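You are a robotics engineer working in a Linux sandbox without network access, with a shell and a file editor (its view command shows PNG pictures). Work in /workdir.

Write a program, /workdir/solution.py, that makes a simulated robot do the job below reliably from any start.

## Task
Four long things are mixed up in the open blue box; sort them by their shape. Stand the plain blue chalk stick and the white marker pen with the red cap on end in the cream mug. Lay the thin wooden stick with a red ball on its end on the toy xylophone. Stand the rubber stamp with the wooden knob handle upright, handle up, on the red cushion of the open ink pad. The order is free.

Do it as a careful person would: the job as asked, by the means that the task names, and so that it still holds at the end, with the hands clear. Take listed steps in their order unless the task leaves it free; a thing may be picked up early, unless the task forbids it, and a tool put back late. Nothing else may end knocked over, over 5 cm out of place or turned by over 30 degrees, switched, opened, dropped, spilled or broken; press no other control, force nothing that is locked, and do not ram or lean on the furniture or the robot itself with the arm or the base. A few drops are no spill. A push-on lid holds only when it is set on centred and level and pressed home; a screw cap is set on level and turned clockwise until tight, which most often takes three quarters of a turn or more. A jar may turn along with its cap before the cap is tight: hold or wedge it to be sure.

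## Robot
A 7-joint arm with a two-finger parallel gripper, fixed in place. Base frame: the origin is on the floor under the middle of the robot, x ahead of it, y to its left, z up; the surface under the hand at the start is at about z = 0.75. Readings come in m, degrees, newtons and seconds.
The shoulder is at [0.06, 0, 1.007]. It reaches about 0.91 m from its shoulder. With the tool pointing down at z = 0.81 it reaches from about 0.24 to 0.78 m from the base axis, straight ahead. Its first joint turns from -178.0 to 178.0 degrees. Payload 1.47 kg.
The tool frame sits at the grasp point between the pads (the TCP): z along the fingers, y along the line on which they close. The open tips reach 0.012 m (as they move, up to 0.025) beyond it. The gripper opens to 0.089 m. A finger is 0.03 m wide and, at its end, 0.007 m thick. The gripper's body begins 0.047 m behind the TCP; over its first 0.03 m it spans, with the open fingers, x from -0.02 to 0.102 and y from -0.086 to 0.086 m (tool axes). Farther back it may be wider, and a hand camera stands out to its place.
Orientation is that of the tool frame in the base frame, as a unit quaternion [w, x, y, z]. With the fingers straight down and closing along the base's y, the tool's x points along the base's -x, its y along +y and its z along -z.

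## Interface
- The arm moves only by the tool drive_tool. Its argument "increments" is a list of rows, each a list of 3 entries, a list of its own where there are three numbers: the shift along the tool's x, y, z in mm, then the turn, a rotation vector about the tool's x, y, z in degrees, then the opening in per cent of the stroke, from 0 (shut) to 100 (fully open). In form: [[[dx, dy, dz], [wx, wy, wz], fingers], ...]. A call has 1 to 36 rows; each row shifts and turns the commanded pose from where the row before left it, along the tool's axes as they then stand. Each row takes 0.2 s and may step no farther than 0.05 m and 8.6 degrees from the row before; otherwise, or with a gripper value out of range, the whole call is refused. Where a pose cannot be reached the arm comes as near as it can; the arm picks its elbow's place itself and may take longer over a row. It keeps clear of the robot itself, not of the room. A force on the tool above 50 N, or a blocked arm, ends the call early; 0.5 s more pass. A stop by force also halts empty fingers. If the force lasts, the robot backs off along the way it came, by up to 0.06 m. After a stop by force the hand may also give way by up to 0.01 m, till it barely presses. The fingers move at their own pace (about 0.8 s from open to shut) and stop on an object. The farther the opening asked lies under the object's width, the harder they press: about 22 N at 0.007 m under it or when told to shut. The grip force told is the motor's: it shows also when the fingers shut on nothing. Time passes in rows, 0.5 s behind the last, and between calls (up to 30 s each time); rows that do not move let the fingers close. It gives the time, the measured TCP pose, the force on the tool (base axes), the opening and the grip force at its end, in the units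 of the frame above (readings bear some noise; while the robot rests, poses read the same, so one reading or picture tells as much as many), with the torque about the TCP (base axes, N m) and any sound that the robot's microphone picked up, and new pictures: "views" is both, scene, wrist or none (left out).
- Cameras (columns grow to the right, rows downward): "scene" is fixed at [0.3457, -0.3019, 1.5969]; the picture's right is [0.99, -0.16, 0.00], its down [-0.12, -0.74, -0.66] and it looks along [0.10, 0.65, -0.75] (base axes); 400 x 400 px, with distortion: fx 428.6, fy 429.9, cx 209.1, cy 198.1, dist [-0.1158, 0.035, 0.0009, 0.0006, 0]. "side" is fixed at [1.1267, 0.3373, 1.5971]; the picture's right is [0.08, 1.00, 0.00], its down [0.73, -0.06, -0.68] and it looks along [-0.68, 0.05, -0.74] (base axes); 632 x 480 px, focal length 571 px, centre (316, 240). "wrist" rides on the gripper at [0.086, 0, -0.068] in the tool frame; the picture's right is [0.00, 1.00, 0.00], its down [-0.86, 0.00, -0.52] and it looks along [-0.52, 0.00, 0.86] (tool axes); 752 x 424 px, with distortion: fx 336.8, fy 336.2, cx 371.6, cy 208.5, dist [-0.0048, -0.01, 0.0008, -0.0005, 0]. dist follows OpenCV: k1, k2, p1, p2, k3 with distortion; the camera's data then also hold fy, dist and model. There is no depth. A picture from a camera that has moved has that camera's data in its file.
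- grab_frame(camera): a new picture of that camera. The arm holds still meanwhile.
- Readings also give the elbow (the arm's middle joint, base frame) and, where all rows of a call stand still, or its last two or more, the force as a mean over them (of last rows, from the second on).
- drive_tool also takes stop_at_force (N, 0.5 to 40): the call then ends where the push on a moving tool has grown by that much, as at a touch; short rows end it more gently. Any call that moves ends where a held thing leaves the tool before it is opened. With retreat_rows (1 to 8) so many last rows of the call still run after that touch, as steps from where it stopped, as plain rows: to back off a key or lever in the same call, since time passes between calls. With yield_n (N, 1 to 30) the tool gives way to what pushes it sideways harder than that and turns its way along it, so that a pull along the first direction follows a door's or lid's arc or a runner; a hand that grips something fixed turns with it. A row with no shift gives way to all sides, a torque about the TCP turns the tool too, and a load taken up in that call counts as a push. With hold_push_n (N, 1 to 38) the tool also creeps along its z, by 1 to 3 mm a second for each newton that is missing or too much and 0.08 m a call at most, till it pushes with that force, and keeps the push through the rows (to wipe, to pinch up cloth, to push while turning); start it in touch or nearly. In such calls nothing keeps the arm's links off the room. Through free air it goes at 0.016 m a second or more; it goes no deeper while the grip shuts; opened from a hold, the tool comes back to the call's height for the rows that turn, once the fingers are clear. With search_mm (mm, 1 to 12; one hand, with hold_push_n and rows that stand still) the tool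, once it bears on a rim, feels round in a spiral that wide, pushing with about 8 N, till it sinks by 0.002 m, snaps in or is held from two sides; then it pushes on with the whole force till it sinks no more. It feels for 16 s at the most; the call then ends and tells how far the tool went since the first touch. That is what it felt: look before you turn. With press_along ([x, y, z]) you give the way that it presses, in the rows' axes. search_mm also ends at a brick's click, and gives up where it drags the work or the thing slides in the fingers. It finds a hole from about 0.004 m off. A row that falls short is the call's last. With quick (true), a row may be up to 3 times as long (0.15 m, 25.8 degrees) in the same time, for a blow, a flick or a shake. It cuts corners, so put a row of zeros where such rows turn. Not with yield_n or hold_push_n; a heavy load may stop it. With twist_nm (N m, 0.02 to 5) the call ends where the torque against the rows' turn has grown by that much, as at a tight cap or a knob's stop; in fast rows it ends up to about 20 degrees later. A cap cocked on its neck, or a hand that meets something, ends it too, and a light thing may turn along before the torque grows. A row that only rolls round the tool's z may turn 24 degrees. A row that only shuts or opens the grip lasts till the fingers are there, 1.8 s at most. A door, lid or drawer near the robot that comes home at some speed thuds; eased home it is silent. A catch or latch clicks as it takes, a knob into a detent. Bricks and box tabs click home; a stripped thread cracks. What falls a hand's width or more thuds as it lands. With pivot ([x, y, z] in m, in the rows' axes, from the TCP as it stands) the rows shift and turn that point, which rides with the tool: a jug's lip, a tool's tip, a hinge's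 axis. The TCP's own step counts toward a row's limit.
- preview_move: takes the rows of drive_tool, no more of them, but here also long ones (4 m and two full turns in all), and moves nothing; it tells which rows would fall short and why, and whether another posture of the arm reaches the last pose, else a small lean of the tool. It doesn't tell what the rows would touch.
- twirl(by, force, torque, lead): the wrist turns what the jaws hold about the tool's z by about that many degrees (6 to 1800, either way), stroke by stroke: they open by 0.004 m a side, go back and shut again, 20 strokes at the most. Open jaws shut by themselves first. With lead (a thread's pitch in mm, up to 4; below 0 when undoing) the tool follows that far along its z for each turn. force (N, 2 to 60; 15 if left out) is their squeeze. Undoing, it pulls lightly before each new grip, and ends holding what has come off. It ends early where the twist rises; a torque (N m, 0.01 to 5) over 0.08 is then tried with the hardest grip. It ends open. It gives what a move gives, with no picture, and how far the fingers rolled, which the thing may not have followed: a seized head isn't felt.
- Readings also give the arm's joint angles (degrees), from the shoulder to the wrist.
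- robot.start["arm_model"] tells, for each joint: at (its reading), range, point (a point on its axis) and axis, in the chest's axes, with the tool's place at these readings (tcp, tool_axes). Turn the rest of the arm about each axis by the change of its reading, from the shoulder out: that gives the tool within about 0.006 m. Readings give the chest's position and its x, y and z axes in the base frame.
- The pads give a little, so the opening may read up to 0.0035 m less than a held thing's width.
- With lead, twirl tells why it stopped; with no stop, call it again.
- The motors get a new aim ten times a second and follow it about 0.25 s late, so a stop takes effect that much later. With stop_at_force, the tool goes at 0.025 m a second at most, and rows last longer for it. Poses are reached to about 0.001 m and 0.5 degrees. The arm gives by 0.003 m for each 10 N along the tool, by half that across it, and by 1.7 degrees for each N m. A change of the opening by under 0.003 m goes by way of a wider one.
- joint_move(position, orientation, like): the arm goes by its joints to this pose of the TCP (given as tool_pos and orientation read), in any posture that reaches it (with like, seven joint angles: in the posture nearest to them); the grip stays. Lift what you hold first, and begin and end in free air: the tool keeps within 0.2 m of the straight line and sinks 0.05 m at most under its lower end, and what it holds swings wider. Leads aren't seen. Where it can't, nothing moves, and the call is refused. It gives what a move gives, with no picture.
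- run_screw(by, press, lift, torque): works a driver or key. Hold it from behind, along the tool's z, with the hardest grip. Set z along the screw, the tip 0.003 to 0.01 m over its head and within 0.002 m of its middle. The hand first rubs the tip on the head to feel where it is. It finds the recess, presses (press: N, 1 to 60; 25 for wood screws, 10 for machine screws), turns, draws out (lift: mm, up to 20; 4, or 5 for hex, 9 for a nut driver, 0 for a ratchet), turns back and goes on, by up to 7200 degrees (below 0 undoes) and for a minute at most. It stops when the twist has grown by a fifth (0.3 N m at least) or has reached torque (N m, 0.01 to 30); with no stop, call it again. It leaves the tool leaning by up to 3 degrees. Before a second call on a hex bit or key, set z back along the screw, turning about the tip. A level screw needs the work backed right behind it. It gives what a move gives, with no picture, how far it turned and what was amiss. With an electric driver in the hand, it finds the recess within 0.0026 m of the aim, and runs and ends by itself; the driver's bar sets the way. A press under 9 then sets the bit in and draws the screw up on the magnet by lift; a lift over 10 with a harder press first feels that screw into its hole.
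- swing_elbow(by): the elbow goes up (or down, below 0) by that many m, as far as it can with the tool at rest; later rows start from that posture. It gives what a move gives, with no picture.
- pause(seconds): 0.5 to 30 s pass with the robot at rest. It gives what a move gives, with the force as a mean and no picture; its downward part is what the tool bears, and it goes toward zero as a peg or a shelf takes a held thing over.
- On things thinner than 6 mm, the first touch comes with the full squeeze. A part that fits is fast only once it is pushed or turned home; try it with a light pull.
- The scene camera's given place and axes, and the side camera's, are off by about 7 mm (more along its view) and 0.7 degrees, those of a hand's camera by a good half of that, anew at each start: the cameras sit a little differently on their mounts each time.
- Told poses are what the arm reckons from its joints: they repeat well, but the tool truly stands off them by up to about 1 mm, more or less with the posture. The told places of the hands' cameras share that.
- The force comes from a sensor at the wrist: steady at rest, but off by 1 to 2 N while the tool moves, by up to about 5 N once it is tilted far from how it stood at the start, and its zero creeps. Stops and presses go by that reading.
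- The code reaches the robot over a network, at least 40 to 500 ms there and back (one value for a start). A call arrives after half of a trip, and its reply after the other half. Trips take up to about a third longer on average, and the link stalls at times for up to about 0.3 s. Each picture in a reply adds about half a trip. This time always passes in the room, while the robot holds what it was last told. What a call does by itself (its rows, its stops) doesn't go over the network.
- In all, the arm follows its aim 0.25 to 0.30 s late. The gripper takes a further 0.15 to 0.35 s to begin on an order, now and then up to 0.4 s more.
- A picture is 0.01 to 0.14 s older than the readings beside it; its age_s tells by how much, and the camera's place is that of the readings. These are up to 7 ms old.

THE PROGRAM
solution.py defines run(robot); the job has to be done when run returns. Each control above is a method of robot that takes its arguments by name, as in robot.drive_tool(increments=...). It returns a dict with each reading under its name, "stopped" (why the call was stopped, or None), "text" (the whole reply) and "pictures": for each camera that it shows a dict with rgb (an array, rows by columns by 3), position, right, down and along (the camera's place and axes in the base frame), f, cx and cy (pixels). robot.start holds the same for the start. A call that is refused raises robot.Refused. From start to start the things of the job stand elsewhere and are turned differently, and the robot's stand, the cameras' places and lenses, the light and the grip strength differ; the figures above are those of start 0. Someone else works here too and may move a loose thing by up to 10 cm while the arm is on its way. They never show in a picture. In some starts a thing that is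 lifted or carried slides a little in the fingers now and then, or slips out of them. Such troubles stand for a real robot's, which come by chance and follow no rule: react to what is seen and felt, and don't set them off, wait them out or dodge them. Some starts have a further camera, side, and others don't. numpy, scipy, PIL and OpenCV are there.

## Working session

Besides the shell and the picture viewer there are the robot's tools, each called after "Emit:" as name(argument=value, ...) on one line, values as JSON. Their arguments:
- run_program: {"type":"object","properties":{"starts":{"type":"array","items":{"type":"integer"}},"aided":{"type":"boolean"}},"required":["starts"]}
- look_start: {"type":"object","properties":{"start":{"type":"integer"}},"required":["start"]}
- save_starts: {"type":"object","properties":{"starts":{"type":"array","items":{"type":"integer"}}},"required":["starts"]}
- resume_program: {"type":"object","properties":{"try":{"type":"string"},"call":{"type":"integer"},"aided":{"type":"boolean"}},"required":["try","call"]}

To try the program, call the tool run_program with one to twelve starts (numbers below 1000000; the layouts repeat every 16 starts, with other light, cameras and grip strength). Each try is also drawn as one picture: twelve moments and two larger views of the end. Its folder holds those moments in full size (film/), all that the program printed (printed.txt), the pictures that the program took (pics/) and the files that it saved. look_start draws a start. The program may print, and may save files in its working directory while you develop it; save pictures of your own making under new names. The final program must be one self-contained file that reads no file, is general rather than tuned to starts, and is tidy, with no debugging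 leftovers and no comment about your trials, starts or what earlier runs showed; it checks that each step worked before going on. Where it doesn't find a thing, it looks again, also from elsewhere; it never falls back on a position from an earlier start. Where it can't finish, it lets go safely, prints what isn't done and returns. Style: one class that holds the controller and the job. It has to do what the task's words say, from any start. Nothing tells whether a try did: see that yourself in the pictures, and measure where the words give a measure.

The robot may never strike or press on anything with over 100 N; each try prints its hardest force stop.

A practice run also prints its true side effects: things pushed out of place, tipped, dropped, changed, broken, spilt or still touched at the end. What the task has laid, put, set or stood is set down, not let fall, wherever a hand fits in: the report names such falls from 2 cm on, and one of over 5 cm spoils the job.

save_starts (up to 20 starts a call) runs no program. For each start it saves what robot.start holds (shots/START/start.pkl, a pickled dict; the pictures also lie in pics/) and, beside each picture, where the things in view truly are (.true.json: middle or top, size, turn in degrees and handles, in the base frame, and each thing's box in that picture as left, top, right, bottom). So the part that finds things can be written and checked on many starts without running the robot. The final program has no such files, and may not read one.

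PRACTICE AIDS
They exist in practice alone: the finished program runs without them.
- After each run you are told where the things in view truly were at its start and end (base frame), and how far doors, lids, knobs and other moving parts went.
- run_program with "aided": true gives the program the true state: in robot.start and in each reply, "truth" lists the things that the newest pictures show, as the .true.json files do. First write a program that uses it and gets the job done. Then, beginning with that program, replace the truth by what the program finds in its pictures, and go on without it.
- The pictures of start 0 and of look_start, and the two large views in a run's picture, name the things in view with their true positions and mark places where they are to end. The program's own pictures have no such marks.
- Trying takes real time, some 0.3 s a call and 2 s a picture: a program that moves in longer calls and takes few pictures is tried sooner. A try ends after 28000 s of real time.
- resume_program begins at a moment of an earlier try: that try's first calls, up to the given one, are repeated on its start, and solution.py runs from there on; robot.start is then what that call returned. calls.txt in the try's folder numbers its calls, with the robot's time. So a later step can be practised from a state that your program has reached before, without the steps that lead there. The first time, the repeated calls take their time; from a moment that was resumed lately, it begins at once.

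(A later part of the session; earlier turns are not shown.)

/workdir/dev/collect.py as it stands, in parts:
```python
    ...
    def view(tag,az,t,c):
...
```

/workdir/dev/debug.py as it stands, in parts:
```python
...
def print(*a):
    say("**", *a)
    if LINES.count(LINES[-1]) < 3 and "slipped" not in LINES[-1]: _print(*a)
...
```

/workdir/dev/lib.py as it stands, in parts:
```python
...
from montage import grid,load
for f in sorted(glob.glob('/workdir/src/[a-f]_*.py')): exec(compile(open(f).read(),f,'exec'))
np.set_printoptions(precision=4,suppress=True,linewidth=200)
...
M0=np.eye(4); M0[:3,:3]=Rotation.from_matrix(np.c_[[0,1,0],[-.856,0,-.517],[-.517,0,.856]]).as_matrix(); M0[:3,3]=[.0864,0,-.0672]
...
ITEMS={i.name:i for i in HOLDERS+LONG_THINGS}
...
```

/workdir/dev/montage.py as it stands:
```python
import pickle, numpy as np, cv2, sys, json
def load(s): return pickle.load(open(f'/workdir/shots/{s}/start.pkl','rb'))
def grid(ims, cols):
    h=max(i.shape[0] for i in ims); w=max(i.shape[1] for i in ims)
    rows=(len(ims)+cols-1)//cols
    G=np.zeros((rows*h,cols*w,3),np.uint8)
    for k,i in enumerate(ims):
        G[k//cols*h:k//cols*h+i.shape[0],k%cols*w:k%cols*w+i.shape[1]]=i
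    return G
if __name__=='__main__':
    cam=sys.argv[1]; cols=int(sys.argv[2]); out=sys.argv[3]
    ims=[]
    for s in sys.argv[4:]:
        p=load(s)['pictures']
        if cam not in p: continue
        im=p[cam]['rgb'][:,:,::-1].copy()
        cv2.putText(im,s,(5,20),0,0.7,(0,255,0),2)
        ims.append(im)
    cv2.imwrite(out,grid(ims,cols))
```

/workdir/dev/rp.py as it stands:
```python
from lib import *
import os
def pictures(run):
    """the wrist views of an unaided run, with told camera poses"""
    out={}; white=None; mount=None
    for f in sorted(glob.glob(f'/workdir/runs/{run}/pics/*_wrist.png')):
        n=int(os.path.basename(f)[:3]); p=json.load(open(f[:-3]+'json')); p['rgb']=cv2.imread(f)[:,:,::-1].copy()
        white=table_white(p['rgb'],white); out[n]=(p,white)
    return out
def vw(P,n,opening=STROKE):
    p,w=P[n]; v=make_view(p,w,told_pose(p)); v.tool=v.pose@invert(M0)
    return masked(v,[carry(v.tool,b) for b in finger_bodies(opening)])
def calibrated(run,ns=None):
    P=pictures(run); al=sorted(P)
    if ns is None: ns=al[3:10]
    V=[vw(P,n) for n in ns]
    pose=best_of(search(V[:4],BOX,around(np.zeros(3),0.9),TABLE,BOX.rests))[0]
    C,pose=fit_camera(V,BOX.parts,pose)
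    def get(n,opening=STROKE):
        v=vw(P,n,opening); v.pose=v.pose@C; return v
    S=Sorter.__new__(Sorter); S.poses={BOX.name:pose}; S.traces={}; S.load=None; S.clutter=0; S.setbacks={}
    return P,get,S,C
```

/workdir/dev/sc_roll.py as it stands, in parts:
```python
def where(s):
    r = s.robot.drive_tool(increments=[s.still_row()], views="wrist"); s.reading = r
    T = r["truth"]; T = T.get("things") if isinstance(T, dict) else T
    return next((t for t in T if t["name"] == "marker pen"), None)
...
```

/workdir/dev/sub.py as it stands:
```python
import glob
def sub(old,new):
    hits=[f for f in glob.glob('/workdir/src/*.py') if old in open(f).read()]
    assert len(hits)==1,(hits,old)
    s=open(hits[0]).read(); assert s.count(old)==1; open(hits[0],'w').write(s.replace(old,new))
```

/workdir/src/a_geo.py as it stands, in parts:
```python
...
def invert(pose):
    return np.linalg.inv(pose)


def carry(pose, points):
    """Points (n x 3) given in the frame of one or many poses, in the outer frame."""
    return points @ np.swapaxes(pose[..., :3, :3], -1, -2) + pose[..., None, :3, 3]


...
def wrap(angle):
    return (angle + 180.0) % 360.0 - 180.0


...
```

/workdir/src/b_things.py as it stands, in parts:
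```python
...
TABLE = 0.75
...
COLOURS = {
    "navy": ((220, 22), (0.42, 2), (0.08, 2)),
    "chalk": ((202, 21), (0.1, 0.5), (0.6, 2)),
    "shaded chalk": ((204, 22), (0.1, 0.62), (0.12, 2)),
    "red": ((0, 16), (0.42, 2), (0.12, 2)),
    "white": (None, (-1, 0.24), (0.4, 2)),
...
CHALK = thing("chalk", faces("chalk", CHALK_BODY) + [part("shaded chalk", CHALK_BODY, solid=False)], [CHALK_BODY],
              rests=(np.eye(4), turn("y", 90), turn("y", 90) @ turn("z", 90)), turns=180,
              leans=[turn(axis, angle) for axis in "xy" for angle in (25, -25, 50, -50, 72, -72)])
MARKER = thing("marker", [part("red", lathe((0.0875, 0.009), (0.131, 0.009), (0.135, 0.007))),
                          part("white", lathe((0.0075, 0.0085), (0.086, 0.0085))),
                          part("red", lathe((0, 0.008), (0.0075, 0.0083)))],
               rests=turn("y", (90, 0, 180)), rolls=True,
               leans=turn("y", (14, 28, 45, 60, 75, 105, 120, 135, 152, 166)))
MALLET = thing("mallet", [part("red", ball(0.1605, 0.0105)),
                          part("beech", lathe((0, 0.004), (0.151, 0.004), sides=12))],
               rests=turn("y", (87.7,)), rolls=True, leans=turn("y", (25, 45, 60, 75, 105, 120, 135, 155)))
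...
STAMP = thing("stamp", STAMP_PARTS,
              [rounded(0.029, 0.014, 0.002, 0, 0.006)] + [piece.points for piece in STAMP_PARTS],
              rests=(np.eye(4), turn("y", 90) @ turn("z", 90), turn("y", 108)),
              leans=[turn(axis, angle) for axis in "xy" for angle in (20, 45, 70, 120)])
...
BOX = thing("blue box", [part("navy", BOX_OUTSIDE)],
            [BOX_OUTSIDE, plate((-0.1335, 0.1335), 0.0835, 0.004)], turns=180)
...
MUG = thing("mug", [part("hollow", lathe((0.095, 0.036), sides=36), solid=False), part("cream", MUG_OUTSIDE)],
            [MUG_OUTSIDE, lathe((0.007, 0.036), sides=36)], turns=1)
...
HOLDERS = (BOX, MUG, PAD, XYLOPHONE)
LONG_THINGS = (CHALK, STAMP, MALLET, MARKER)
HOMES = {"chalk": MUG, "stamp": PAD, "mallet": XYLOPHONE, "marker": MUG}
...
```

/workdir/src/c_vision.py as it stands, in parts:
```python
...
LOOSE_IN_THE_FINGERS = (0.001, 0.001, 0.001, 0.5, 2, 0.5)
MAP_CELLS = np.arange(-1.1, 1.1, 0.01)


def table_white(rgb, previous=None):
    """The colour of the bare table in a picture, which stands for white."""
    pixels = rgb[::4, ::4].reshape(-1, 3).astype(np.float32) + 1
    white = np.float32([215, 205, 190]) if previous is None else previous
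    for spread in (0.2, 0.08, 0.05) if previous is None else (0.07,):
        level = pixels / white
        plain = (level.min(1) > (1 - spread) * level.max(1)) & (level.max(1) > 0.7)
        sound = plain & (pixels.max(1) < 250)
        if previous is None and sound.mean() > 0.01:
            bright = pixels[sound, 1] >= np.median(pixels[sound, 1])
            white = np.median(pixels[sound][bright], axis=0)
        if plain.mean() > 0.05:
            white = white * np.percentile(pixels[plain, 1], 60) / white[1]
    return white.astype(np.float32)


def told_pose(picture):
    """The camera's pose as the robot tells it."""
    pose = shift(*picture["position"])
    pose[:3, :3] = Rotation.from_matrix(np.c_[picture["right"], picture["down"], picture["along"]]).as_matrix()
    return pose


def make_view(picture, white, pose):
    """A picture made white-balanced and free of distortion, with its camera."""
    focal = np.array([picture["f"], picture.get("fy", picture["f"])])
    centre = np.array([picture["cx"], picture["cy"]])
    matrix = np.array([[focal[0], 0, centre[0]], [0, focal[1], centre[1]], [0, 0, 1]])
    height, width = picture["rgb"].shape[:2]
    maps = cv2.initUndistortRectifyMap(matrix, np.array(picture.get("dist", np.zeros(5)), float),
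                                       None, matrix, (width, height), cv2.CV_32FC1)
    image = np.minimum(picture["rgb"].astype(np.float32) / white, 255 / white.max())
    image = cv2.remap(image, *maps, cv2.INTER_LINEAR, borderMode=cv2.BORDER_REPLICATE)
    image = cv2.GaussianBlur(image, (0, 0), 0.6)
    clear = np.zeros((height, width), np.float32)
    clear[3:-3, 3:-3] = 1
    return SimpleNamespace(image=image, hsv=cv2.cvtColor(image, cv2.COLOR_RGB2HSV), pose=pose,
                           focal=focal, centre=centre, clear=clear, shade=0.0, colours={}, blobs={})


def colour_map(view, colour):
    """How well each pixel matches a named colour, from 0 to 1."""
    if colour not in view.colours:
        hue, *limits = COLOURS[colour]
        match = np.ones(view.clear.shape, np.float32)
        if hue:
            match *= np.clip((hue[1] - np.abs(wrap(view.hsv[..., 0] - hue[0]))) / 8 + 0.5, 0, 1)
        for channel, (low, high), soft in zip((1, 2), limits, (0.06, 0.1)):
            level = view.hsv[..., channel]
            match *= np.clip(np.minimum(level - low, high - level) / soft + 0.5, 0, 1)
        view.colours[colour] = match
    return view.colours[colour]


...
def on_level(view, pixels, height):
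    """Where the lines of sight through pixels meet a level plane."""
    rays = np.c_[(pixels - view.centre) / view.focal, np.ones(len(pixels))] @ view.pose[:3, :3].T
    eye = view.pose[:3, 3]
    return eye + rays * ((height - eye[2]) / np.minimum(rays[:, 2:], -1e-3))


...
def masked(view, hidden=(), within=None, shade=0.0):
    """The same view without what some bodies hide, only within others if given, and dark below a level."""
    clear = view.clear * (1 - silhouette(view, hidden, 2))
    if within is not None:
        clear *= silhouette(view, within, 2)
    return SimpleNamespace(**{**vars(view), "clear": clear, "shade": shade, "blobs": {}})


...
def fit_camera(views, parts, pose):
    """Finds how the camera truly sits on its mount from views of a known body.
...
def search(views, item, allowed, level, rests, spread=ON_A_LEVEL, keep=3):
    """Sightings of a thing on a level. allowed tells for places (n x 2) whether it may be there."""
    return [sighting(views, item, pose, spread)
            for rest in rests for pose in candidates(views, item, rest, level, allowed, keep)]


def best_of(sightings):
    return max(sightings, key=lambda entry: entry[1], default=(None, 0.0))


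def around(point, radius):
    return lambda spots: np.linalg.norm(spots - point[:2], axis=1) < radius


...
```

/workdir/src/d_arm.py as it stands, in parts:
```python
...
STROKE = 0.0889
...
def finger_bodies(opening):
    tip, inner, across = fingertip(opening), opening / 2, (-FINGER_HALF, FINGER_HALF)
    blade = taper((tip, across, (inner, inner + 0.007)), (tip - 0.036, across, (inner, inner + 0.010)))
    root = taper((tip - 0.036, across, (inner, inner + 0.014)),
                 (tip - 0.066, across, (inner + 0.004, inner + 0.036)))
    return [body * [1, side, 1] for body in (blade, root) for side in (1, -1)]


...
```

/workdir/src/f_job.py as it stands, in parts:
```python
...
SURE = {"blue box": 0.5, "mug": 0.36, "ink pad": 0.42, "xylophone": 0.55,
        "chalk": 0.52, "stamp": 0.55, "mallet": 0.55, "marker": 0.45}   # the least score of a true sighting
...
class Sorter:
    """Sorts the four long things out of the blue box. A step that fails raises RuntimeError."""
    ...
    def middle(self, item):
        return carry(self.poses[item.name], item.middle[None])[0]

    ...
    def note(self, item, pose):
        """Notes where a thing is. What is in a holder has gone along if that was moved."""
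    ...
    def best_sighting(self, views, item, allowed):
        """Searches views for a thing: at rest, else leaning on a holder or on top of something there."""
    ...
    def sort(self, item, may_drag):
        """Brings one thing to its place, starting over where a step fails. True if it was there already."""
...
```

View /workdir/dev/v1.png

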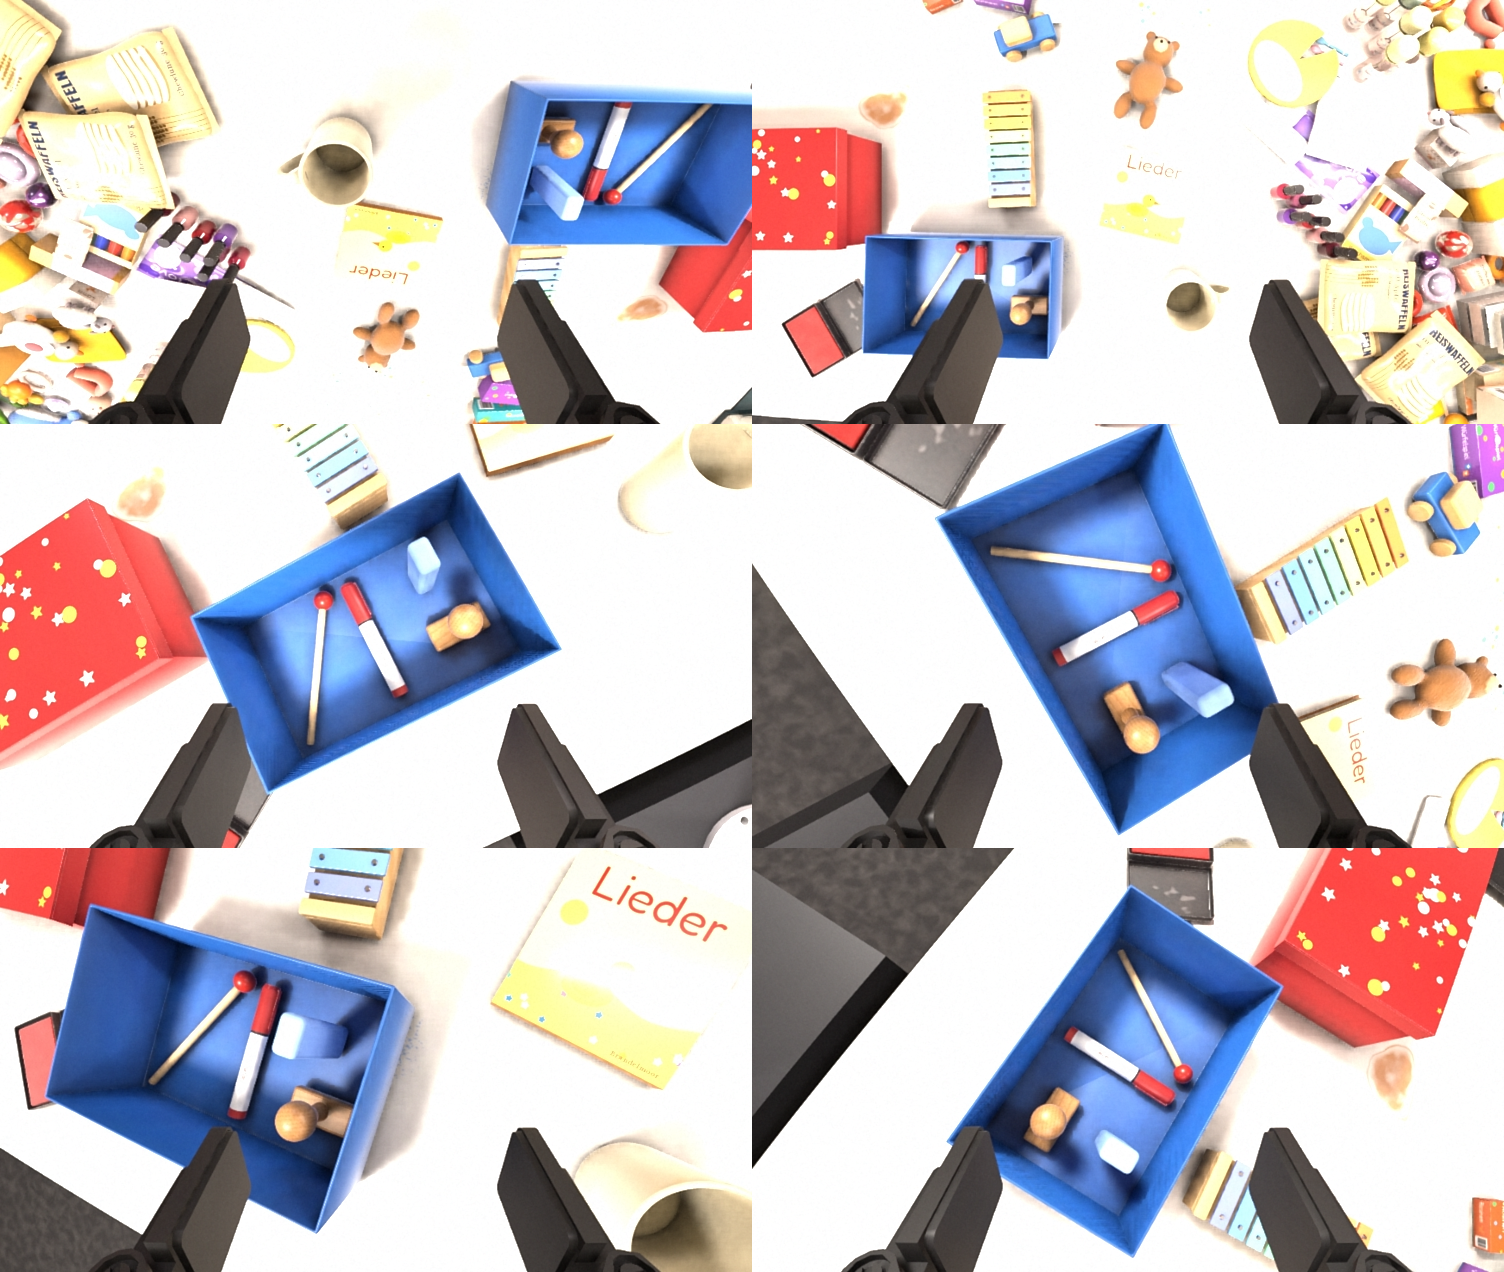

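View /workdir/dev/v2.png

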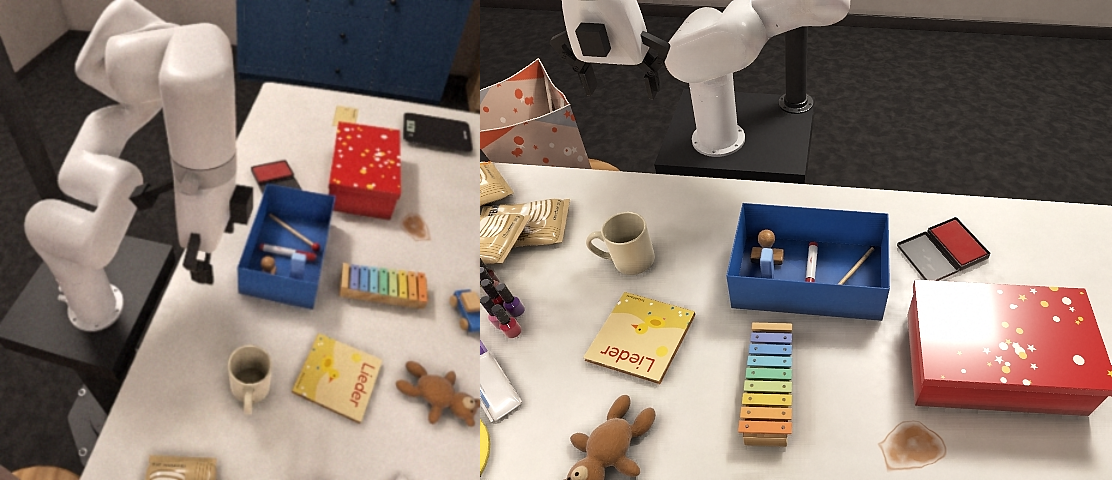

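Emit:
save_starts(starts=[9000,9001,9002,9003,9004,9005,9006,9007,9008,9009,9010,9011,9012,9013,9014,9015,9016,9017,9018,9019])

```text
shots/9000: start.pkl, pics/000_scene.true.json, pics/000_wrist.true.json, pics/000_side.true.json
shots/9001: start.pkl, pics/000_scene.true.json, pics/000_wrist.true.json, pics/000_side.true.json
shots/9002: start.pkl, pics/000_scene.true.json, pics/000_wrist.true.json, pics/000_side.true.json
shots/9003: start.pkl, pics/000_scene.true.json, pics/000_wrist.true.json, pics/000_side.true.json
shots/9004: start.pkl, pics/000_scene.true.json, pics/000_wrist.true.json, pics/000_side.true.json
shots/9005: start.pkl, pics/000_scene.true.json, pics/000_wrist.true.json, pics/000_side.true.json
shots/9006: start.pkl, pics/000_scene.true.json, pics/000_wrist.true.json, pics/000_side.true.json
shots/9007: start.pkl, pics/000_scene.true.json, pics/000_wrist.true.json, pics/000_side.true.json
shots/9008: start.pkl, pics/000_scene.true.json, pics/000_wrist.true.json, pics/000_side.true.json
shots/9009: start.pkl, pics/000_scene.true.json, pics/000_wrist.true.json, pics/000_side.true.json
shots/9010: start.pkl, pics/000_scene.true.json, pics/000_wrist.true.json, pics/000_side.true.json
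shots/9011: start.pkl, pics/000_scene.true.json, pics/000_wrist.true.json, pics/000_side.true.json
shots/9012: start.pkl, pics/000_scene.true.json, pics/000_wrist.true.json, pics/000_side.true.json
shots/9013: start.pkl, pics/000_scene.true.json, pics/000_wrist.true.json, pics/000_side.true.json
shots/9014: start.pkl, pics/000_scene.true.json, pics/000_wrist.true.json, pics/000_side.true.json
shots/9015: start.pkl, pics/000_scene.true.json, pics/000_wrist.true.json, pics/000_side.true.json
shots/9016: start.pkl, pics/000_scene.true.json, pics/000_wrist.true.json, pics/000_side.true.json
shots/9017: start.pkl, pics/000_scene.true.json, pics/000_wrist.true.json, pics/000_side.true.json
shots/9018: start.pkl, pics/000_scene.true.json, pics/000_wrist.true.json, pics/000_side.true.json
shots/9019: start.pkl, pics/000_scene.true.json, pics/000_wrist.true.json, pics/000_side.true.json
```

```bash
cd /workdir; ls shots | wc -l; df -h /workdir | tail -1; nproc
```

```text
81
/dev/vda        252G   12G   70G  15% /
2
```

Emit:
save_starts(starts=[9020,9021,9022,9023,9024,9025,9026,9027,9028,9029,9030,9031,9032,9033,9034,9035,9036,9037,9038,9039])

```text
shots/9020: start.pkl, pics/000_scene.true.json, pics/000_wrist.true.json, pics/000_side.true.json
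shots/9021: start.pkl, pics/000_scene.true.json, pics/000_wrist.true.json, pics/000_side.true.json
shots/9022: start.pkl, pics/000_scene.true.json, pics/000_wrist.true.json, pics/000_side.true.json
shots/9023: start.pkl, pics/000_scene.true.json, pics/000_wrist.true.json, pics/000_side.true.json
shots/9024: start.pkl, pics/000_scene.true.json, pics/000_wrist.true.json, pics/000_side.true.json
shots/9025: start.pkl, pics/000_scene.true.json, pics/000_wrist.true.json, pics/000_side.true.json
shots/9026: start.pkl, pics/000_scene.true.json, pics/000_wrist.true.json, pics/000_side.true.json
shots/9027: start.pkl, pics/000_scene.true.json, pics/000_wrist.true.json, pics/000_side.true.json
shots/9028: start.pkl, pics/000_scene.true.json, pics/000_wrist.true.json, pics/000_side.true.json
shots/9029: start.pkl, pics/000_scene.true.json, pics/000_wrist.true.json, pics/000_side.true.json
shots/9030: start.pkl, pics/000_scene.true.json, pics/000_wrist.true.json, pics/000_side.true.json
shots/9031: start.pkl, pics/000_scene.true.json, pics/000_wrist.true.json, pics/000_side.true.json
shots/9032: start.pkl, pics/000_scene.true.json, pics/000_wrist.true.json, pics/000_side.true.json
shots/9033: start.pkl, pics/000_scene.true.json, pics/000_wrist.true.json, pics/000_side.true.json
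shots/9034: start.pkl, pics/000_scene.true.json, pics/000_wrist.true.json, pics/000_side.true.json
shots/9035: start.pkl, pics/000_scene.true.json, pics/000_wrist.true.json, pics/000_side.true.json
shots/9036: start.pkl, pics/000_scene.true.json, pics/000_wrist.true.json, pics/000_side.true.json
shots/9037: start.pkl, pics/000_scene.true.json, pics/000_wrist.true.json, pics/000_side.true.json
shots/9038: start.pkl, pics/000_scene.true.json, pics/000_wrist.true.json, pics/000_side.true.json
shots/9039: start.pkl, pics/000_scene.true.json, pics/000_wrist.true.json, pics/000_side.true.json
```

Emit:
save_starts(starts=[9040,9041,9042,9043,9044,9045,9046,9047,9048,9049,9050,9051,9052,9053,9054,9055,9056,9057,9058,9059])

```text
shots/9040: start.pkl, pics/000_scene.true.json, pics/000_wrist.true.json, pics/000_side.true.json
shots/9041: start.pkl, pics/000_scene.true.json, pics/000_wrist.true.json, pics/000_side.true.json
shots/9042: start.pkl, pics/000_scene.true.json, pics/000_wrist.true.json, pics/000_side.true.json
shots/9043: start.pkl, pics/000_scene.true.json, pics/000_wrist.true.json, pics/000_side.true.json
shots/9044: start.pkl, pics/000_scene.true.json, pics/000_wrist.true.json, pics/000_side.true.json
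shots/9045: start.pkl, pics/000_scene.true.json, pics/000_wrist.true.json, pics/000_side.true.json
shots/9046: start.pkl, pics/000_scene.true.json, pics/000_wrist.true.json, pics/000_side.true.json
shots/9047: start.pkl, pics/000_scene.true.json, pics/000_wrist.true.json, pics/000_side.true.json
shots/9048: start.pkl, pics/000_scene.true.json, pics/000_wrist.true.json, pics/000_side.true.json
shots/9049: start.pkl, pics/000_scene.true.json, pics/000_wrist.true.json, pics/000_side.true.json
shots/9050: start.pkl, pics/000_scene.true.json, pics/000_wrist.true.json, pics/000_side.true.json
shots/9051: start.pkl, pics/000_scene.true.json, pics/000_wrist.true.json, pics/000_side.true.json
shots/9052: start.pkl, pics/000_scene.true.json, pics/000_wrist.true.json, pics/000_side.true.json
shots/9053: start.pkl, pics/000_scene.true.json, pics/000_wrist.true.json, pics/000_side.true.json
shots/9054: start.pkl, pics/000_scene.true.json, pics/000_wrist.true.json, pics/000_side.true.json
shots/9055: start.pkl, pics/000_scene.true.json, pics/000_wrist.true.json, pics/000_side.true.json
shots/9056: start.pkl, pics/000_scene.true.json, pics/000_wrist.true.json, pics/000_side.true.json
shots/9057: start.pkl, pics/000_scene.true.json, pics/000_wrist.true.json, pics/000_side.true.json
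shots/9058: start.pkl, pics/000_scene.true.json, pics/000_wrist.true.json, pics/000_side.true.json
shots/9059: start.pkl, pics/000_scene.true.json, pics/000_wrist.true.json, pics/000_side.true.json
```

Emit:
save_starts(starts=[9060,9061,9062,9063,9064,9065,9066,9067,9068,9069,9070,9071,9072,9073,9074,9075,9076,9077,9078,9079])

```text
shots/9060: start.pkl, pics/000_scene.true.json, pics/000_wrist.true.json, pics/000_side.true.json
shots/9061: start.pkl, pics/000_scene.true.json, pics/000_wrist.true.json, pics/000_side.true.json
shots/9062: start.pkl, pics/000_scene.true.json, pics/000_wrist.true.json, pics/000_side.true.json
shots/9063: start.pkl, pics/000_scene.true.json, pics/000_wrist.true.json, pics/000_side.true.json
shots/9064: start.pkl, pics/000_scene.true.json, pics/000_wrist.true.json, pics/000_side.true.json
shots/9065: start.pkl, pics/000_scene.true.json, pics/000_wrist.true.json, pics/000_side.true.json
shots/9066: start.pkl, pics/000_scene.true.json, pics/000_wrist.true.json, pics/000_side.true.json
shots/9067: start.pkl, pics/000_scene.true.json, pics/000_wrist.true.json, pics/000_side.true.json
shots/9068: start.pkl, pics/000_scene.true.json, pics/000_wrist.true.json, pics/000_side.true.json
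shots/9069: start.pkl, pics/000_scene.true.json, pics/000_wrist.true.json, pics/000_side.true.json
shots/9070: start.pkl, pics/000_scene.true.json, pics/000_wrist.true.json, pics/000_side.true.json
shots/9071: start.pkl, pics/000_scene.true.json, pics/000_wrist.true.json, pics/000_side.true.json
shots/9072: start.pkl, pics/000_scene.true.json, pics/000_wrist.true.json, pics/000_side.true.json
shots/9073: start.pkl, pics/000_scene.true.json, pics/000_wrist.true.json, pics/000_side.true.json
shots/9074: start.pkl, pics/000_scene.true.json, pics/000_wrist.true.json, pics/000_side.true.json
shots/9075: start.pkl, pics/000_scene.true.json, pics/000_wrist.true.json, pics/000_side.true.json
shots/9076: start.pkl, pics/000_scene.true.json, pics/000_wrist.true.json, pics/000_side.true.json
shots/9077: start.pkl, pics/000_scene.true.json, pics/000_wrist.true.json, pics/000_side.true.json
shots/9078: start.pkl, pics/000_scene.true.json, pics/000_wrist.true.json, pics/000_side.true.json
shots/9079: start.pkl, pics/000_scene.true.json, pics/000_wrist.true.json, pics/000_side.true.json
```

Emit:
save_starts(starts=[9080,9081,9082,9083,9084,9085,9086,9087,9088,9089,9090,9091,9092,9093,9094,9095,9096,9097,9098,9099])

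```text
shots/9080: start.pkl, pics/000_scene.true.json, pics/000_wrist.true.json, pics/000_side.true.json
shots/9081: start.pkl, pics/000_scene.true.json, pics/000_wrist.true.json, pics/000_side.true.json
shots/9082: start.pkl, pics/000_scene.true.json, pics/000_wrist.true.json, pics/000_side.true.json
shots/9083: start.pkl, pics/000_scene.true.json, pics/000_wrist.true.json, pics/000_side.true.json
shots/9084: start.pkl, pics/000_scene.true.json, pics/000_wrist.true.json, pics/000_side.true.json
shots/9085: start.pkl, pics/000_scene.true.json, pics/000_wrist.true.json, pics/000_side.true.json
shots/9086: start.pkl, pics/000_scene.true.json, pics/000_wrist.true.json, pics/000_side.true.json
shots/9087: start.pkl, pics/000_scene.true.json, pics/000_wrist.true.json, pics/000_side.true.json
shots/9088: start.pkl, pics/000_scene.true.json, pics/000_wrist.true.json, pics/000_side.true.json
shots/9089: start.pkl, pics/000_scene.true.json, pics/000_wrist.true.json, pics/000_side.true.json
shots/9090: start.pkl, pics/000_scene.true.json, pics/000_wrist.true.json, pics/000_side.true.json
shots/9091: start.pkl, pics/000_scene.true.json, pics/000_wrist.true.json, pics/000_side.true.json
shots/9092: start.pkl, pics/000_scene.true.json, pics/000_wrist.true.json, pics/000_side.true.json
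shots/9093: start.pkl, pics/000_scene.true.json, pics/000_wrist.true.json, pics/000_side.true.json
shots/9094: start.pkl, pics/000_scene.true.json, pics/000_wrist.true.json, pics/000_side.true.json
shots/9095: start.pkl, pics/000_scene.true.json, pics/000_wrist.true.json, pics/000_side.true.json
shots/9096: start.pkl, pics/000_scene.true.json, pics/000_wrist.true.json, pics/000_side.true.json
shots/9097: start.pkl, pics/000_scene.true.json, pics/000_wrist.true.json, pics/000_side.true.json
shots/9098: start.pkl, pics/000_scene.true.json, pics/000_wrist.true.json, pics/000_side.true.json
shots/9099: start.pkl, pics/000_scene.true.json, pics/000_wrist.true.json, pics/000_side.true.json
```

```bash
cd /workdir/dev; cat > w3.py <<'EOF'
from rp import *
rows=[]
fs={}
for f in glob.glob('/workdir/shots/*/pics/000_wrist.png'): fs[int(f.split('/')[3])]=f
for f in glob.glob('/workdir/runs/*/pics/000_wrist.png'): fs[int(f.split('/')[3].split('start')[1].split('_')[0])]=f
for s,f in fs.items():
    rgb=cv2.imread(f)[:,:,::-1]; w=table_white(rgb)
    rows.append((round((rgb.min(2)>=250).mean(),2),round((rgb.max(2)>=250).mean(),2),s,s%16,w.round().tolist(),(w/w[1]).round(2).tolist()))
print(len(rows))
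rows.sort(reverse=True)
for r in rows[:16]: print(*r[:5])
rows.sort(key=lambda r:r[4][1])
print('dark')
for r in rows[:6]: print(*r[:5])
c=np.array([r[5] for r in rows]); print(np.percentile(c,[0,2,10,50,90,98,100],axis=0))
EOF
python3 w3.py
```

```text
231
0.49 0.7 7010 2 [239.0, 220.0, 203.0]
0.25 0.35 9039 15 [241.0, 223.0, 205.0]
0.21 0.49 500 4 [259.0, 249.0, 232.0]
0.16 0.41 33 1 [252.0, 239.0, 227.0]
0.14 0.47 9064 8 [241.0, 221.0, 196.0]
0.1 0.42 108 12 [252.0, 225.0, 203.0]
0.07 0.22 318 14 [250.0, 244.0, 233.0]
0.05 0.44 9065 9 [256.0, 234.0, 209.0]
0.05 0.32 9066 10 [252.0, 244.0, 226.0]
0.05 0.18 312 8 [239.0, 247.0, 247.0]
0.04 0.35 9079 7 [259.0, 254.0, 242.0]
0.04 0.11 518 6 [237.0, 235.0, 222.0]
0.03 0.18 9014 6 [246.0, 233.0, 222.0]
0.03 0.11 59 11 [236.0, 222.0, 212.0]
0.03 0.08 106 10 [239.0, 239.0, 233.0]
0.02 0.48 111 15 [254.0, 224.0, 194.0]
dark
0.0 0.0 9018 10 [190.0, 173.0, 156.0]
0.0 0.0 9036 12 [184.0, 178.0, 168.0]
0.0 0.0 9038 14 [196.0, 181.0, 164.0]
0.0 0.0 9004 12 [189.0, 181.0, 168.0]
0.0 0.0 9041 1 [198.0, 183.0, 166.0]
0.0 0.0 9062 6 [198.0, 184.0, 163.0]
[[0.91 1.   0.85]
 [1.   1.   0.87]
 [1.02 1.   0.89]
 [1.05 1.   0.92]
 [1.09 1.   0.96]
 [1.12 1.   0.98]
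 [1.17 1.   1.  ]]
```

```bash
cd /workdir/dev; rm -rf src5; cp -r ../src src5; sed -i "s#glob.glob('/workdir/src/\[a-f\]_\*.py')#glob.glob(__import__('os').environ.get('SRC','/workdir/src')+'/[a-f]_*.py')#" lib.py; head -5 lib.py
cat > h.py <<'EOF'
"""h.py tag level runs...: survey + last round on recorded pictures, brightened so that the table's green is level (0: as is)"""
from lib import *
import os
cv2.setNumThreads(1)
def raw(run,level,which):
    fs=sorted(glob.glob(f'/workdir/runs/{run}/pics/*_wrist.png')); fs=[fs[i] for i in which(len(fs))]
    ps=[]
    for f in fs:
        p=json.load(open(f[:-3]+'json')); p['rgb']=cv2.imread(f)[:,:,::-1].copy(); ps.append(p)
    if level:
        g=[np.percentile(p['rgb'][:,:,1][np.ptp(p['rgb'].astype(int),axis=2)<50],75) for p in ps[:10]]
        for p in ps: p['rgb']=np.clip(p['rgb']*(level/np.median(g)),0,255).astype(np.uint8)
    return ps
def views(run,level,which=lambda n:[*range(14),*range(n-8,n)]):
    white=None; V=[]
    for p in raw(run,level,which):
        white=table_white(p['rgb'],white); v=make_view(p,white,told_pose(p)); v.tool=v.pose@invert(M0); v.white=white; v.raw=p['rgb']
        V.append(masked(v,[carry(v.tool,b) for b in finger_bodies(STROKE)]))
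    return V
def setup(V):
    pose=best_of(search(V[1:3],BOX,around(np.zeros(3),0.9),TABLE,BOX.rests))[0]
    C,pose=fit_camera(V[3:10],BOX.parts,pose)
    for v in V[:3]+V[10:]: v.pose=v.pose@C
    S=Sorter.__new__(Sorter); S.poses={BOX.name:pose}; S.traces={}; S.load=None; S.clutter=0; S.setbacks={}
    return S
def aimed(v):
    return on_level(v,v.centre[None],0.8)[0]
def trial(run,level,last=True,base=None):
    V=views(run,level); S=setup(V); box=S.middle(BOX); out={'white':np.median([v.white[1] for v in V]),'C':S.poses[BOX.name]}
    def one(key,W,item,allowed):
        pose,score=S.best_sighting(W,item,allowed)
        out[key]=(score,pose)
        if base and base[key][0]>SURE[item.name]: S.note(item,base[key][1])
        elif score>SURE[item.name]: S.note(item,pose)
    for item in HOLDERS[1:]+LONG_THINGS:
        one('s '+item.name,V[7:10] if item.name in HOMES else V[3:7],item,around(box,0.2 if item.name in HOMES else 0.8))
    one('p chalk',V[10:12],CHALK,around(aimed(V[10]),0.2))
    one('p mug',V[12:14],MUG,around(aimed(V[12]),0.2))
    if last:
        for item in LONG_THINGS: S.poses.pop(item.name,None)
        for i,item in [(3,MARKER),(0,CHALK),(1,STAMP),(2,MALLET)]:
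            W=V[14+2*i:16+2*i]; t=aimed(W[0])
            if item is not CHALK: one('e '+HOMES[item.name].name,W,HOMES[item.name],around(t,0.2))
            one('e '+item.name,W,item,around(t,0.12))
    return out
if __name__=='__main__':
    tag,level=sys.argv[1],int(sys.argv[2]); os.makedirs('h',exist_ok=True)
    for run in sys.argv[3:]:
        t=time.time(); b=f'h/old_0_{run}.pkl'; base=pickle.load(open(b,'rb')) if os.path.exists(b) and (tag,level)!=('old',0) and '7010' not in run else None
        o=trial(run,level,'7010' not in run,base); pickle.dump(o,open(f'h/{tag}_{level}_{run}.pkl','wb'))
        line=[]
        for k,(s,p) in ((k,x) for k,x in o.items() if k[1:2]==' '):
            item=ITEMS[k[2:]]; e=''
            if base and p is not None and base[k][1] is not None:
                d=1000*np.linalg.norm(carry(p-base[k][1],item.middle[None])[0]); e='(%.0f)'%d if d>1.5 else ''
            line.append('%s%s %2d%s%s'%(k[0],k[2:5],100*s,'!' if s<=SURE[item.name] else '',e))
        print(run[9:],level,'w%d'%o['white'],' '.join(line),'%ds'%(time.time()-t),flush=True)
EOF
export OMP_NUM_THREADS=1 OPENBLAS_NUM_THREADS=1
(SRC=/workdir/dev/src5 python3 h.py old 0 035_start7001 035_start7007 035_start7012 035_start7014 035_start7015 034_start500 > h_a.txt 2>&1 &)
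SRC=/workdir/dev/src5 python3 h.py old 0 035_start7010 035_start7005 035_start7009 034_start506 032_start312 035_start7011 > h_b.txt 2>&1; sleep 5; cat h_a.txt h_b.txt
```

```text
import sys,glob,json,pickle,time
sys.path.insert(0,'/workdir/dev')
from montage import grid,load
for f in sorted(glob.glob(__import__('os').environ.get('SRC','/workdir/src')+'/[a-f]_*.py')): exec(compile(open(f).read(),f,'exec'))
np.set_printoptions(precision=4,suppress=True,linewidth=200)
7001 0 w188 smug 74 sink 48 sxyl 87 scha 88 ssta 94 smal 96 smar 91 pcha 72 pmug 73 emug 54 emar 88 echa 77 eink 55 esta 87 exyl 70 emal 94 12s
7007 0 w198 smug 64 sink 62 sxyl 86 scha 86 ssta 94 smal 96 smar 91 pcha 70 pmug 78 emug 53 emar 95 echa 80 eink 68 esta 93 exyl 72 emal 94 10s
7012 0 w215 smug 71 sink 56 sxyl 86 scha 87 ssta 94 smal 97 smar 91 pcha 73 pmug 75 emug 52 emar 94 echa 83 eink 63 esta 88 exyl 74 emal 95 10s
7014 0 w207 smug 81 sink 59 sxyl 85 scha 89 ssta 94 smal 95 smar 88 pcha 82 pmug 87 emug 50 emar 90 echa 84 eink 62 esta 90 exyl 68 emal 94 7s
7015 0 w210 smug 71 sink 63 sxyl 86 scha 90 ssta 94 smal 96 smar 90 pcha 70 pmug 85 emug 58 emar 93 echa 81 eink 69 esta 92 exyl 73 emal 95 15s
500 0 w241 smug 80 sink 63 sxyl 90 scha 81 ssta 94 smal 92 smar 91 pcha 69 pmug 65 emug 52 emar 89 echa 88 eink 58 esta 84 exyl 67 emal 80 15s
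7010 0 w224 smug 24! sink 41! sxyl  9! scha 34! ssta 64 smal 36! smar 89 pcha 29! pmug  6! 18s
7005 0 w206 smug 74 sink 53 sxyl 87 scha 90 ssta 94 smal 95 smar 91 pcha 70 pmug 82 emug 60 emar 92 echa 85 eink 70 esta 93 exyl 70 emal 94 13s
7009 0 w212 smug 70 sink 50 sxyl 88 scha 85 ssta 94 smal 96 smar 91 pcha 70 pmug 73 emug 55 emar 90 echa 88 eink 60 esta 88 exyl 74 emal 96 9s
506 0 w219 smug 70 sink 66 sxyl 85 scha 87 ssta 94 smal 95 smar 89 pcha 74 pmug 77 emug 49 emar 92 echa 73 eink 60 esta 89 exyl 72 emal 93 7s
312 0 w256 smug 61 sink 64 sxyl 86 scha 88 ssta 94 smal 95 smar 89 pcha 71 pmug 73 emug 48 emar 76 echa 77 eink 62 esta 88 exyl 73 emal 95 14s
7011 0 w234 smug 72 sink 48 sxyl 84 scha 81 ssta 94 smal 95 smar 88 pcha 69 pmug 59 emug 53 emar 87 echa 88 eink 47 esta 87 exyl 74 emal 93 12s
```

```bash
cd /workdir/dev; python3 - <<'EOF'
from sub import sub
sub('''MAP_CELLS = np.arange(-1.1, 1.1, 0.01)
''','''MAP_CELLS = np.arange(-1.1, 1.1, 0.01)
BURNT_OUT = 250   # a colour channel that reads more may truly be any brighter
''')
sub('''    """The colour of the bare table in a picture, which stands for white."""
    pixels = rgb[::4, ::4].reshape(-1, 3).astype(np.float32) + 1
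''','''    """The colour of the bare table in a picture, which stands for white. It may lie beyond the camera's range."""
    pixels = rgb[::4, ::4].reshape(-1, 3).astype(np.float32) + 1
    burnt = pixels > BURNT_OUT
''')
sub('''        level = pixels / white
        plain = (level.min(1) > (1 - spread) * level.max(1)) & (level.max(1) > 0.7)
        sound = plain & (pixels.max(1) < 250)
''','''        level = np.where(burnt, (pixels / white).max(1, keepdims=True), pixels / white)
        plain = (level.min(1) > (1 - spread) * level.max(1)) & (level.max(1) > 0.7)
        sound, green = plain & ~burnt.any(1), level[plain, 1] * white[1]
''')
sub('''            white = white * np.percentile(pixels[plain, 1], 60) / white[1]
''','''            beyond = 0.3 * max(0.0, burnt[plain].all(1).mean() - 0.4)
            white = white * np.percentile(green, 60) * (1 + beyond) / white[1]
''')
sub('''    image = np.minimum(picture["rgb"].astype(np.float32) / white, 255 / white.max())
    image = cv2.remap(image, *maps, cv2.INTER_LINEAR, borderMode=cv2.BORDER_REPLICATE)
    image = cv2.GaussianBlur(image, (0, 0), 0.6)
    clear = np.zeros((height, width), np.float32)
    clear[3:-3, 3:-3] = 1
    return SimpleNamespace(image=image, hsv=cv2.cvtColor(image, cv2.COLOR_RGB2HSV), pose=pose,
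                           focal=focal, centre=centre, clear=clear, shade=0.0, colours={}, blobs={})


def colour_map(view, colour):
    """How well each pixel matches a named colour, from 0 to 1."""
    if colour not in view.colours:
        hue, *limits = COLOURS[colour]
        match = np.ones(view.clear.shape, np.float32)
        if hue:
            match *= np.clip((hue[1] - np.abs(wrap(view.hsv[..., 0] - hue[0]))) / 8 + 0.5, 0, 1)
        for channel, (low, high), soft in zip((1, 2), limits, (0.06, 0.1)):
            level = view.hsv[..., channel]
            match *= np.clip(np.minimum(level - low, high - level) / soft + 0.5, 0, 1)
        view.colours[colour] = match
    return view.colours[colour]
''','''    rgb = cv2.remap(picture["rgb"].astype(np.float32), *maps, cv2.INTER_LINEAR, borderMode=cv2.BORDER_REPLICATE)
    image = cv2.GaussianBlur(rgb / white, (0, 0), 0.6)
    clear = np.zeros((height, width), np.float32)
    clear[3:-3, 3:-3] = 1
    return SimpleNamespace(image=image, hsv=cv2.cvtColor(np.minimum(image, 255 / white.max()), cv2.COLOR_RGB2HSV),
                           burnt=cv2.GaussianBlur(np.float32(rgb > BURNT_OUT), (0, 0), 0.6), pose=pose,
                           focal=focal, centre=centre, clear=clear, shade=0.0, colours={}, blobs={})


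def matching(hsv, hue, saturation, brightness):
    """How well each pixel lies within the limits of a colour, from 0 to 1."""
    match = np.ones(hsv.shape[:2], np.float32)
    if hue:
        match *= np.clip((hue[1] - np.abs(wrap(hsv[..., 0] - hue[0]))) / 8 + 0.5, 0, 1)
    for channel, (low, high), soft in zip((1, 2), (saturation, brightness), (0.06, 0.1)):
        match *= np.clip(np.minimum(hsv[..., channel] - low, high - hsv[..., channel]) / soft + 0.5, 0, 1)
    return match


def colour_map(view, colour):
    """How well each pixel matches a named colour: as it reads, or with its burnt-out channels raised to suit."""
    if colour not in view.colours:
        hue, saturation, brightness = COLOURS[colour]
        match = matching(view.hsv, hue, saturation, brightness)
        if hue:
            tint = cv2.cvtColor(np.float32([[[hue[0], saturation[0] + 0.15, 1]]]), cv2.COLOR_HSV2RGB)
            raised = view.image + view.burnt * ((view.image / tint).max(2, keepdims=True) * tint - view.image)
            match = np.maximum(match, matching(cv2.cvtColor(raised, cv2.COLOR_RGB2HSV), hue, saturation,
                                               (brightness[0], min(brightness[1], 1.1))))
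        view.colours[colour] = match
    return view.colours[colour]
''')
EOF
export OMP_NUM_THREADS=1 OPENBLAS_NUM_THREADS=1
(python3 h.py new 310 035_start7001 035_start7007 035_start7012 035_start7014  > h_a.txt 2>&1 &)
python3 h.py new 0 035_start7010 034_start500 035_start7011 032_start312 > h_b.txt 2>&1; sleep 8; cat h_a.txt h_b.txt
```

```text
7001 310 w316 smug 69 sink 51 sxyl 76 scha 91 ssta 94 smal 95 smar 90 pcha 72 pmug 58 emug 45 emar 86 echa 77 eink 56 esta 88 exyl 66 emal 94 19s
7007 310 w313 smug 60 sink 67 sxyl 70 scha 90 ssta 94 smal 93 smar 90 pcha 70 pmug 61 emug 42 emar 93 echa 80 eink 69 esta 93 exyl 69 emal 93 18s
7012 310 w311 smug 59 sink 58 sxyl 66 scha 91 ssta 94 smal 96 smar 90 pcha 75 pmug 62 emug 44 emar 94 echa 83 eink 64 esta 88 exyl 71 emal 95 14s
7014 310 w314 smug 68 sink 60 sxyl 66 scha 89 ssta 94 smal 95 smar 87 pcha 81 pmug 71 emug 39 emar 89 echa 83 eink 62 esta 90 exyl 66 emal 93 14s
7010 0 w320 smug 31! sink 64 sxyl 60 scha 83 ssta 92 smal 55 smar 89 pcha 78 pmug  7! 15s
500 0 w259 smug 80 sink 63 sxyl 91 scha 88 ssta 94 smal 93 smar 91 pcha 69 pmug 79 emug 54 emar 89 echa 88 eink 58 esta 84 exyl 74 emal 89 12s
7011 0 w240 smug 71 sink 48 sxyl 84 scha 81 ssta 95 smal 95 smar 88 pcha 68 pmug 68 emug 53 emar 86 echa 88 eink 47 esta 88 exyl 74 emal 93 15s
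312 0 w272 smug 65 sink 65 sxyl 89 scha 89 ssta 94 smal 95 smar 89 pcha 75 pmug 79 emug 48 emar 76 echa 77 eink 62 esta 88 exyl 71 emal 96 16s
```

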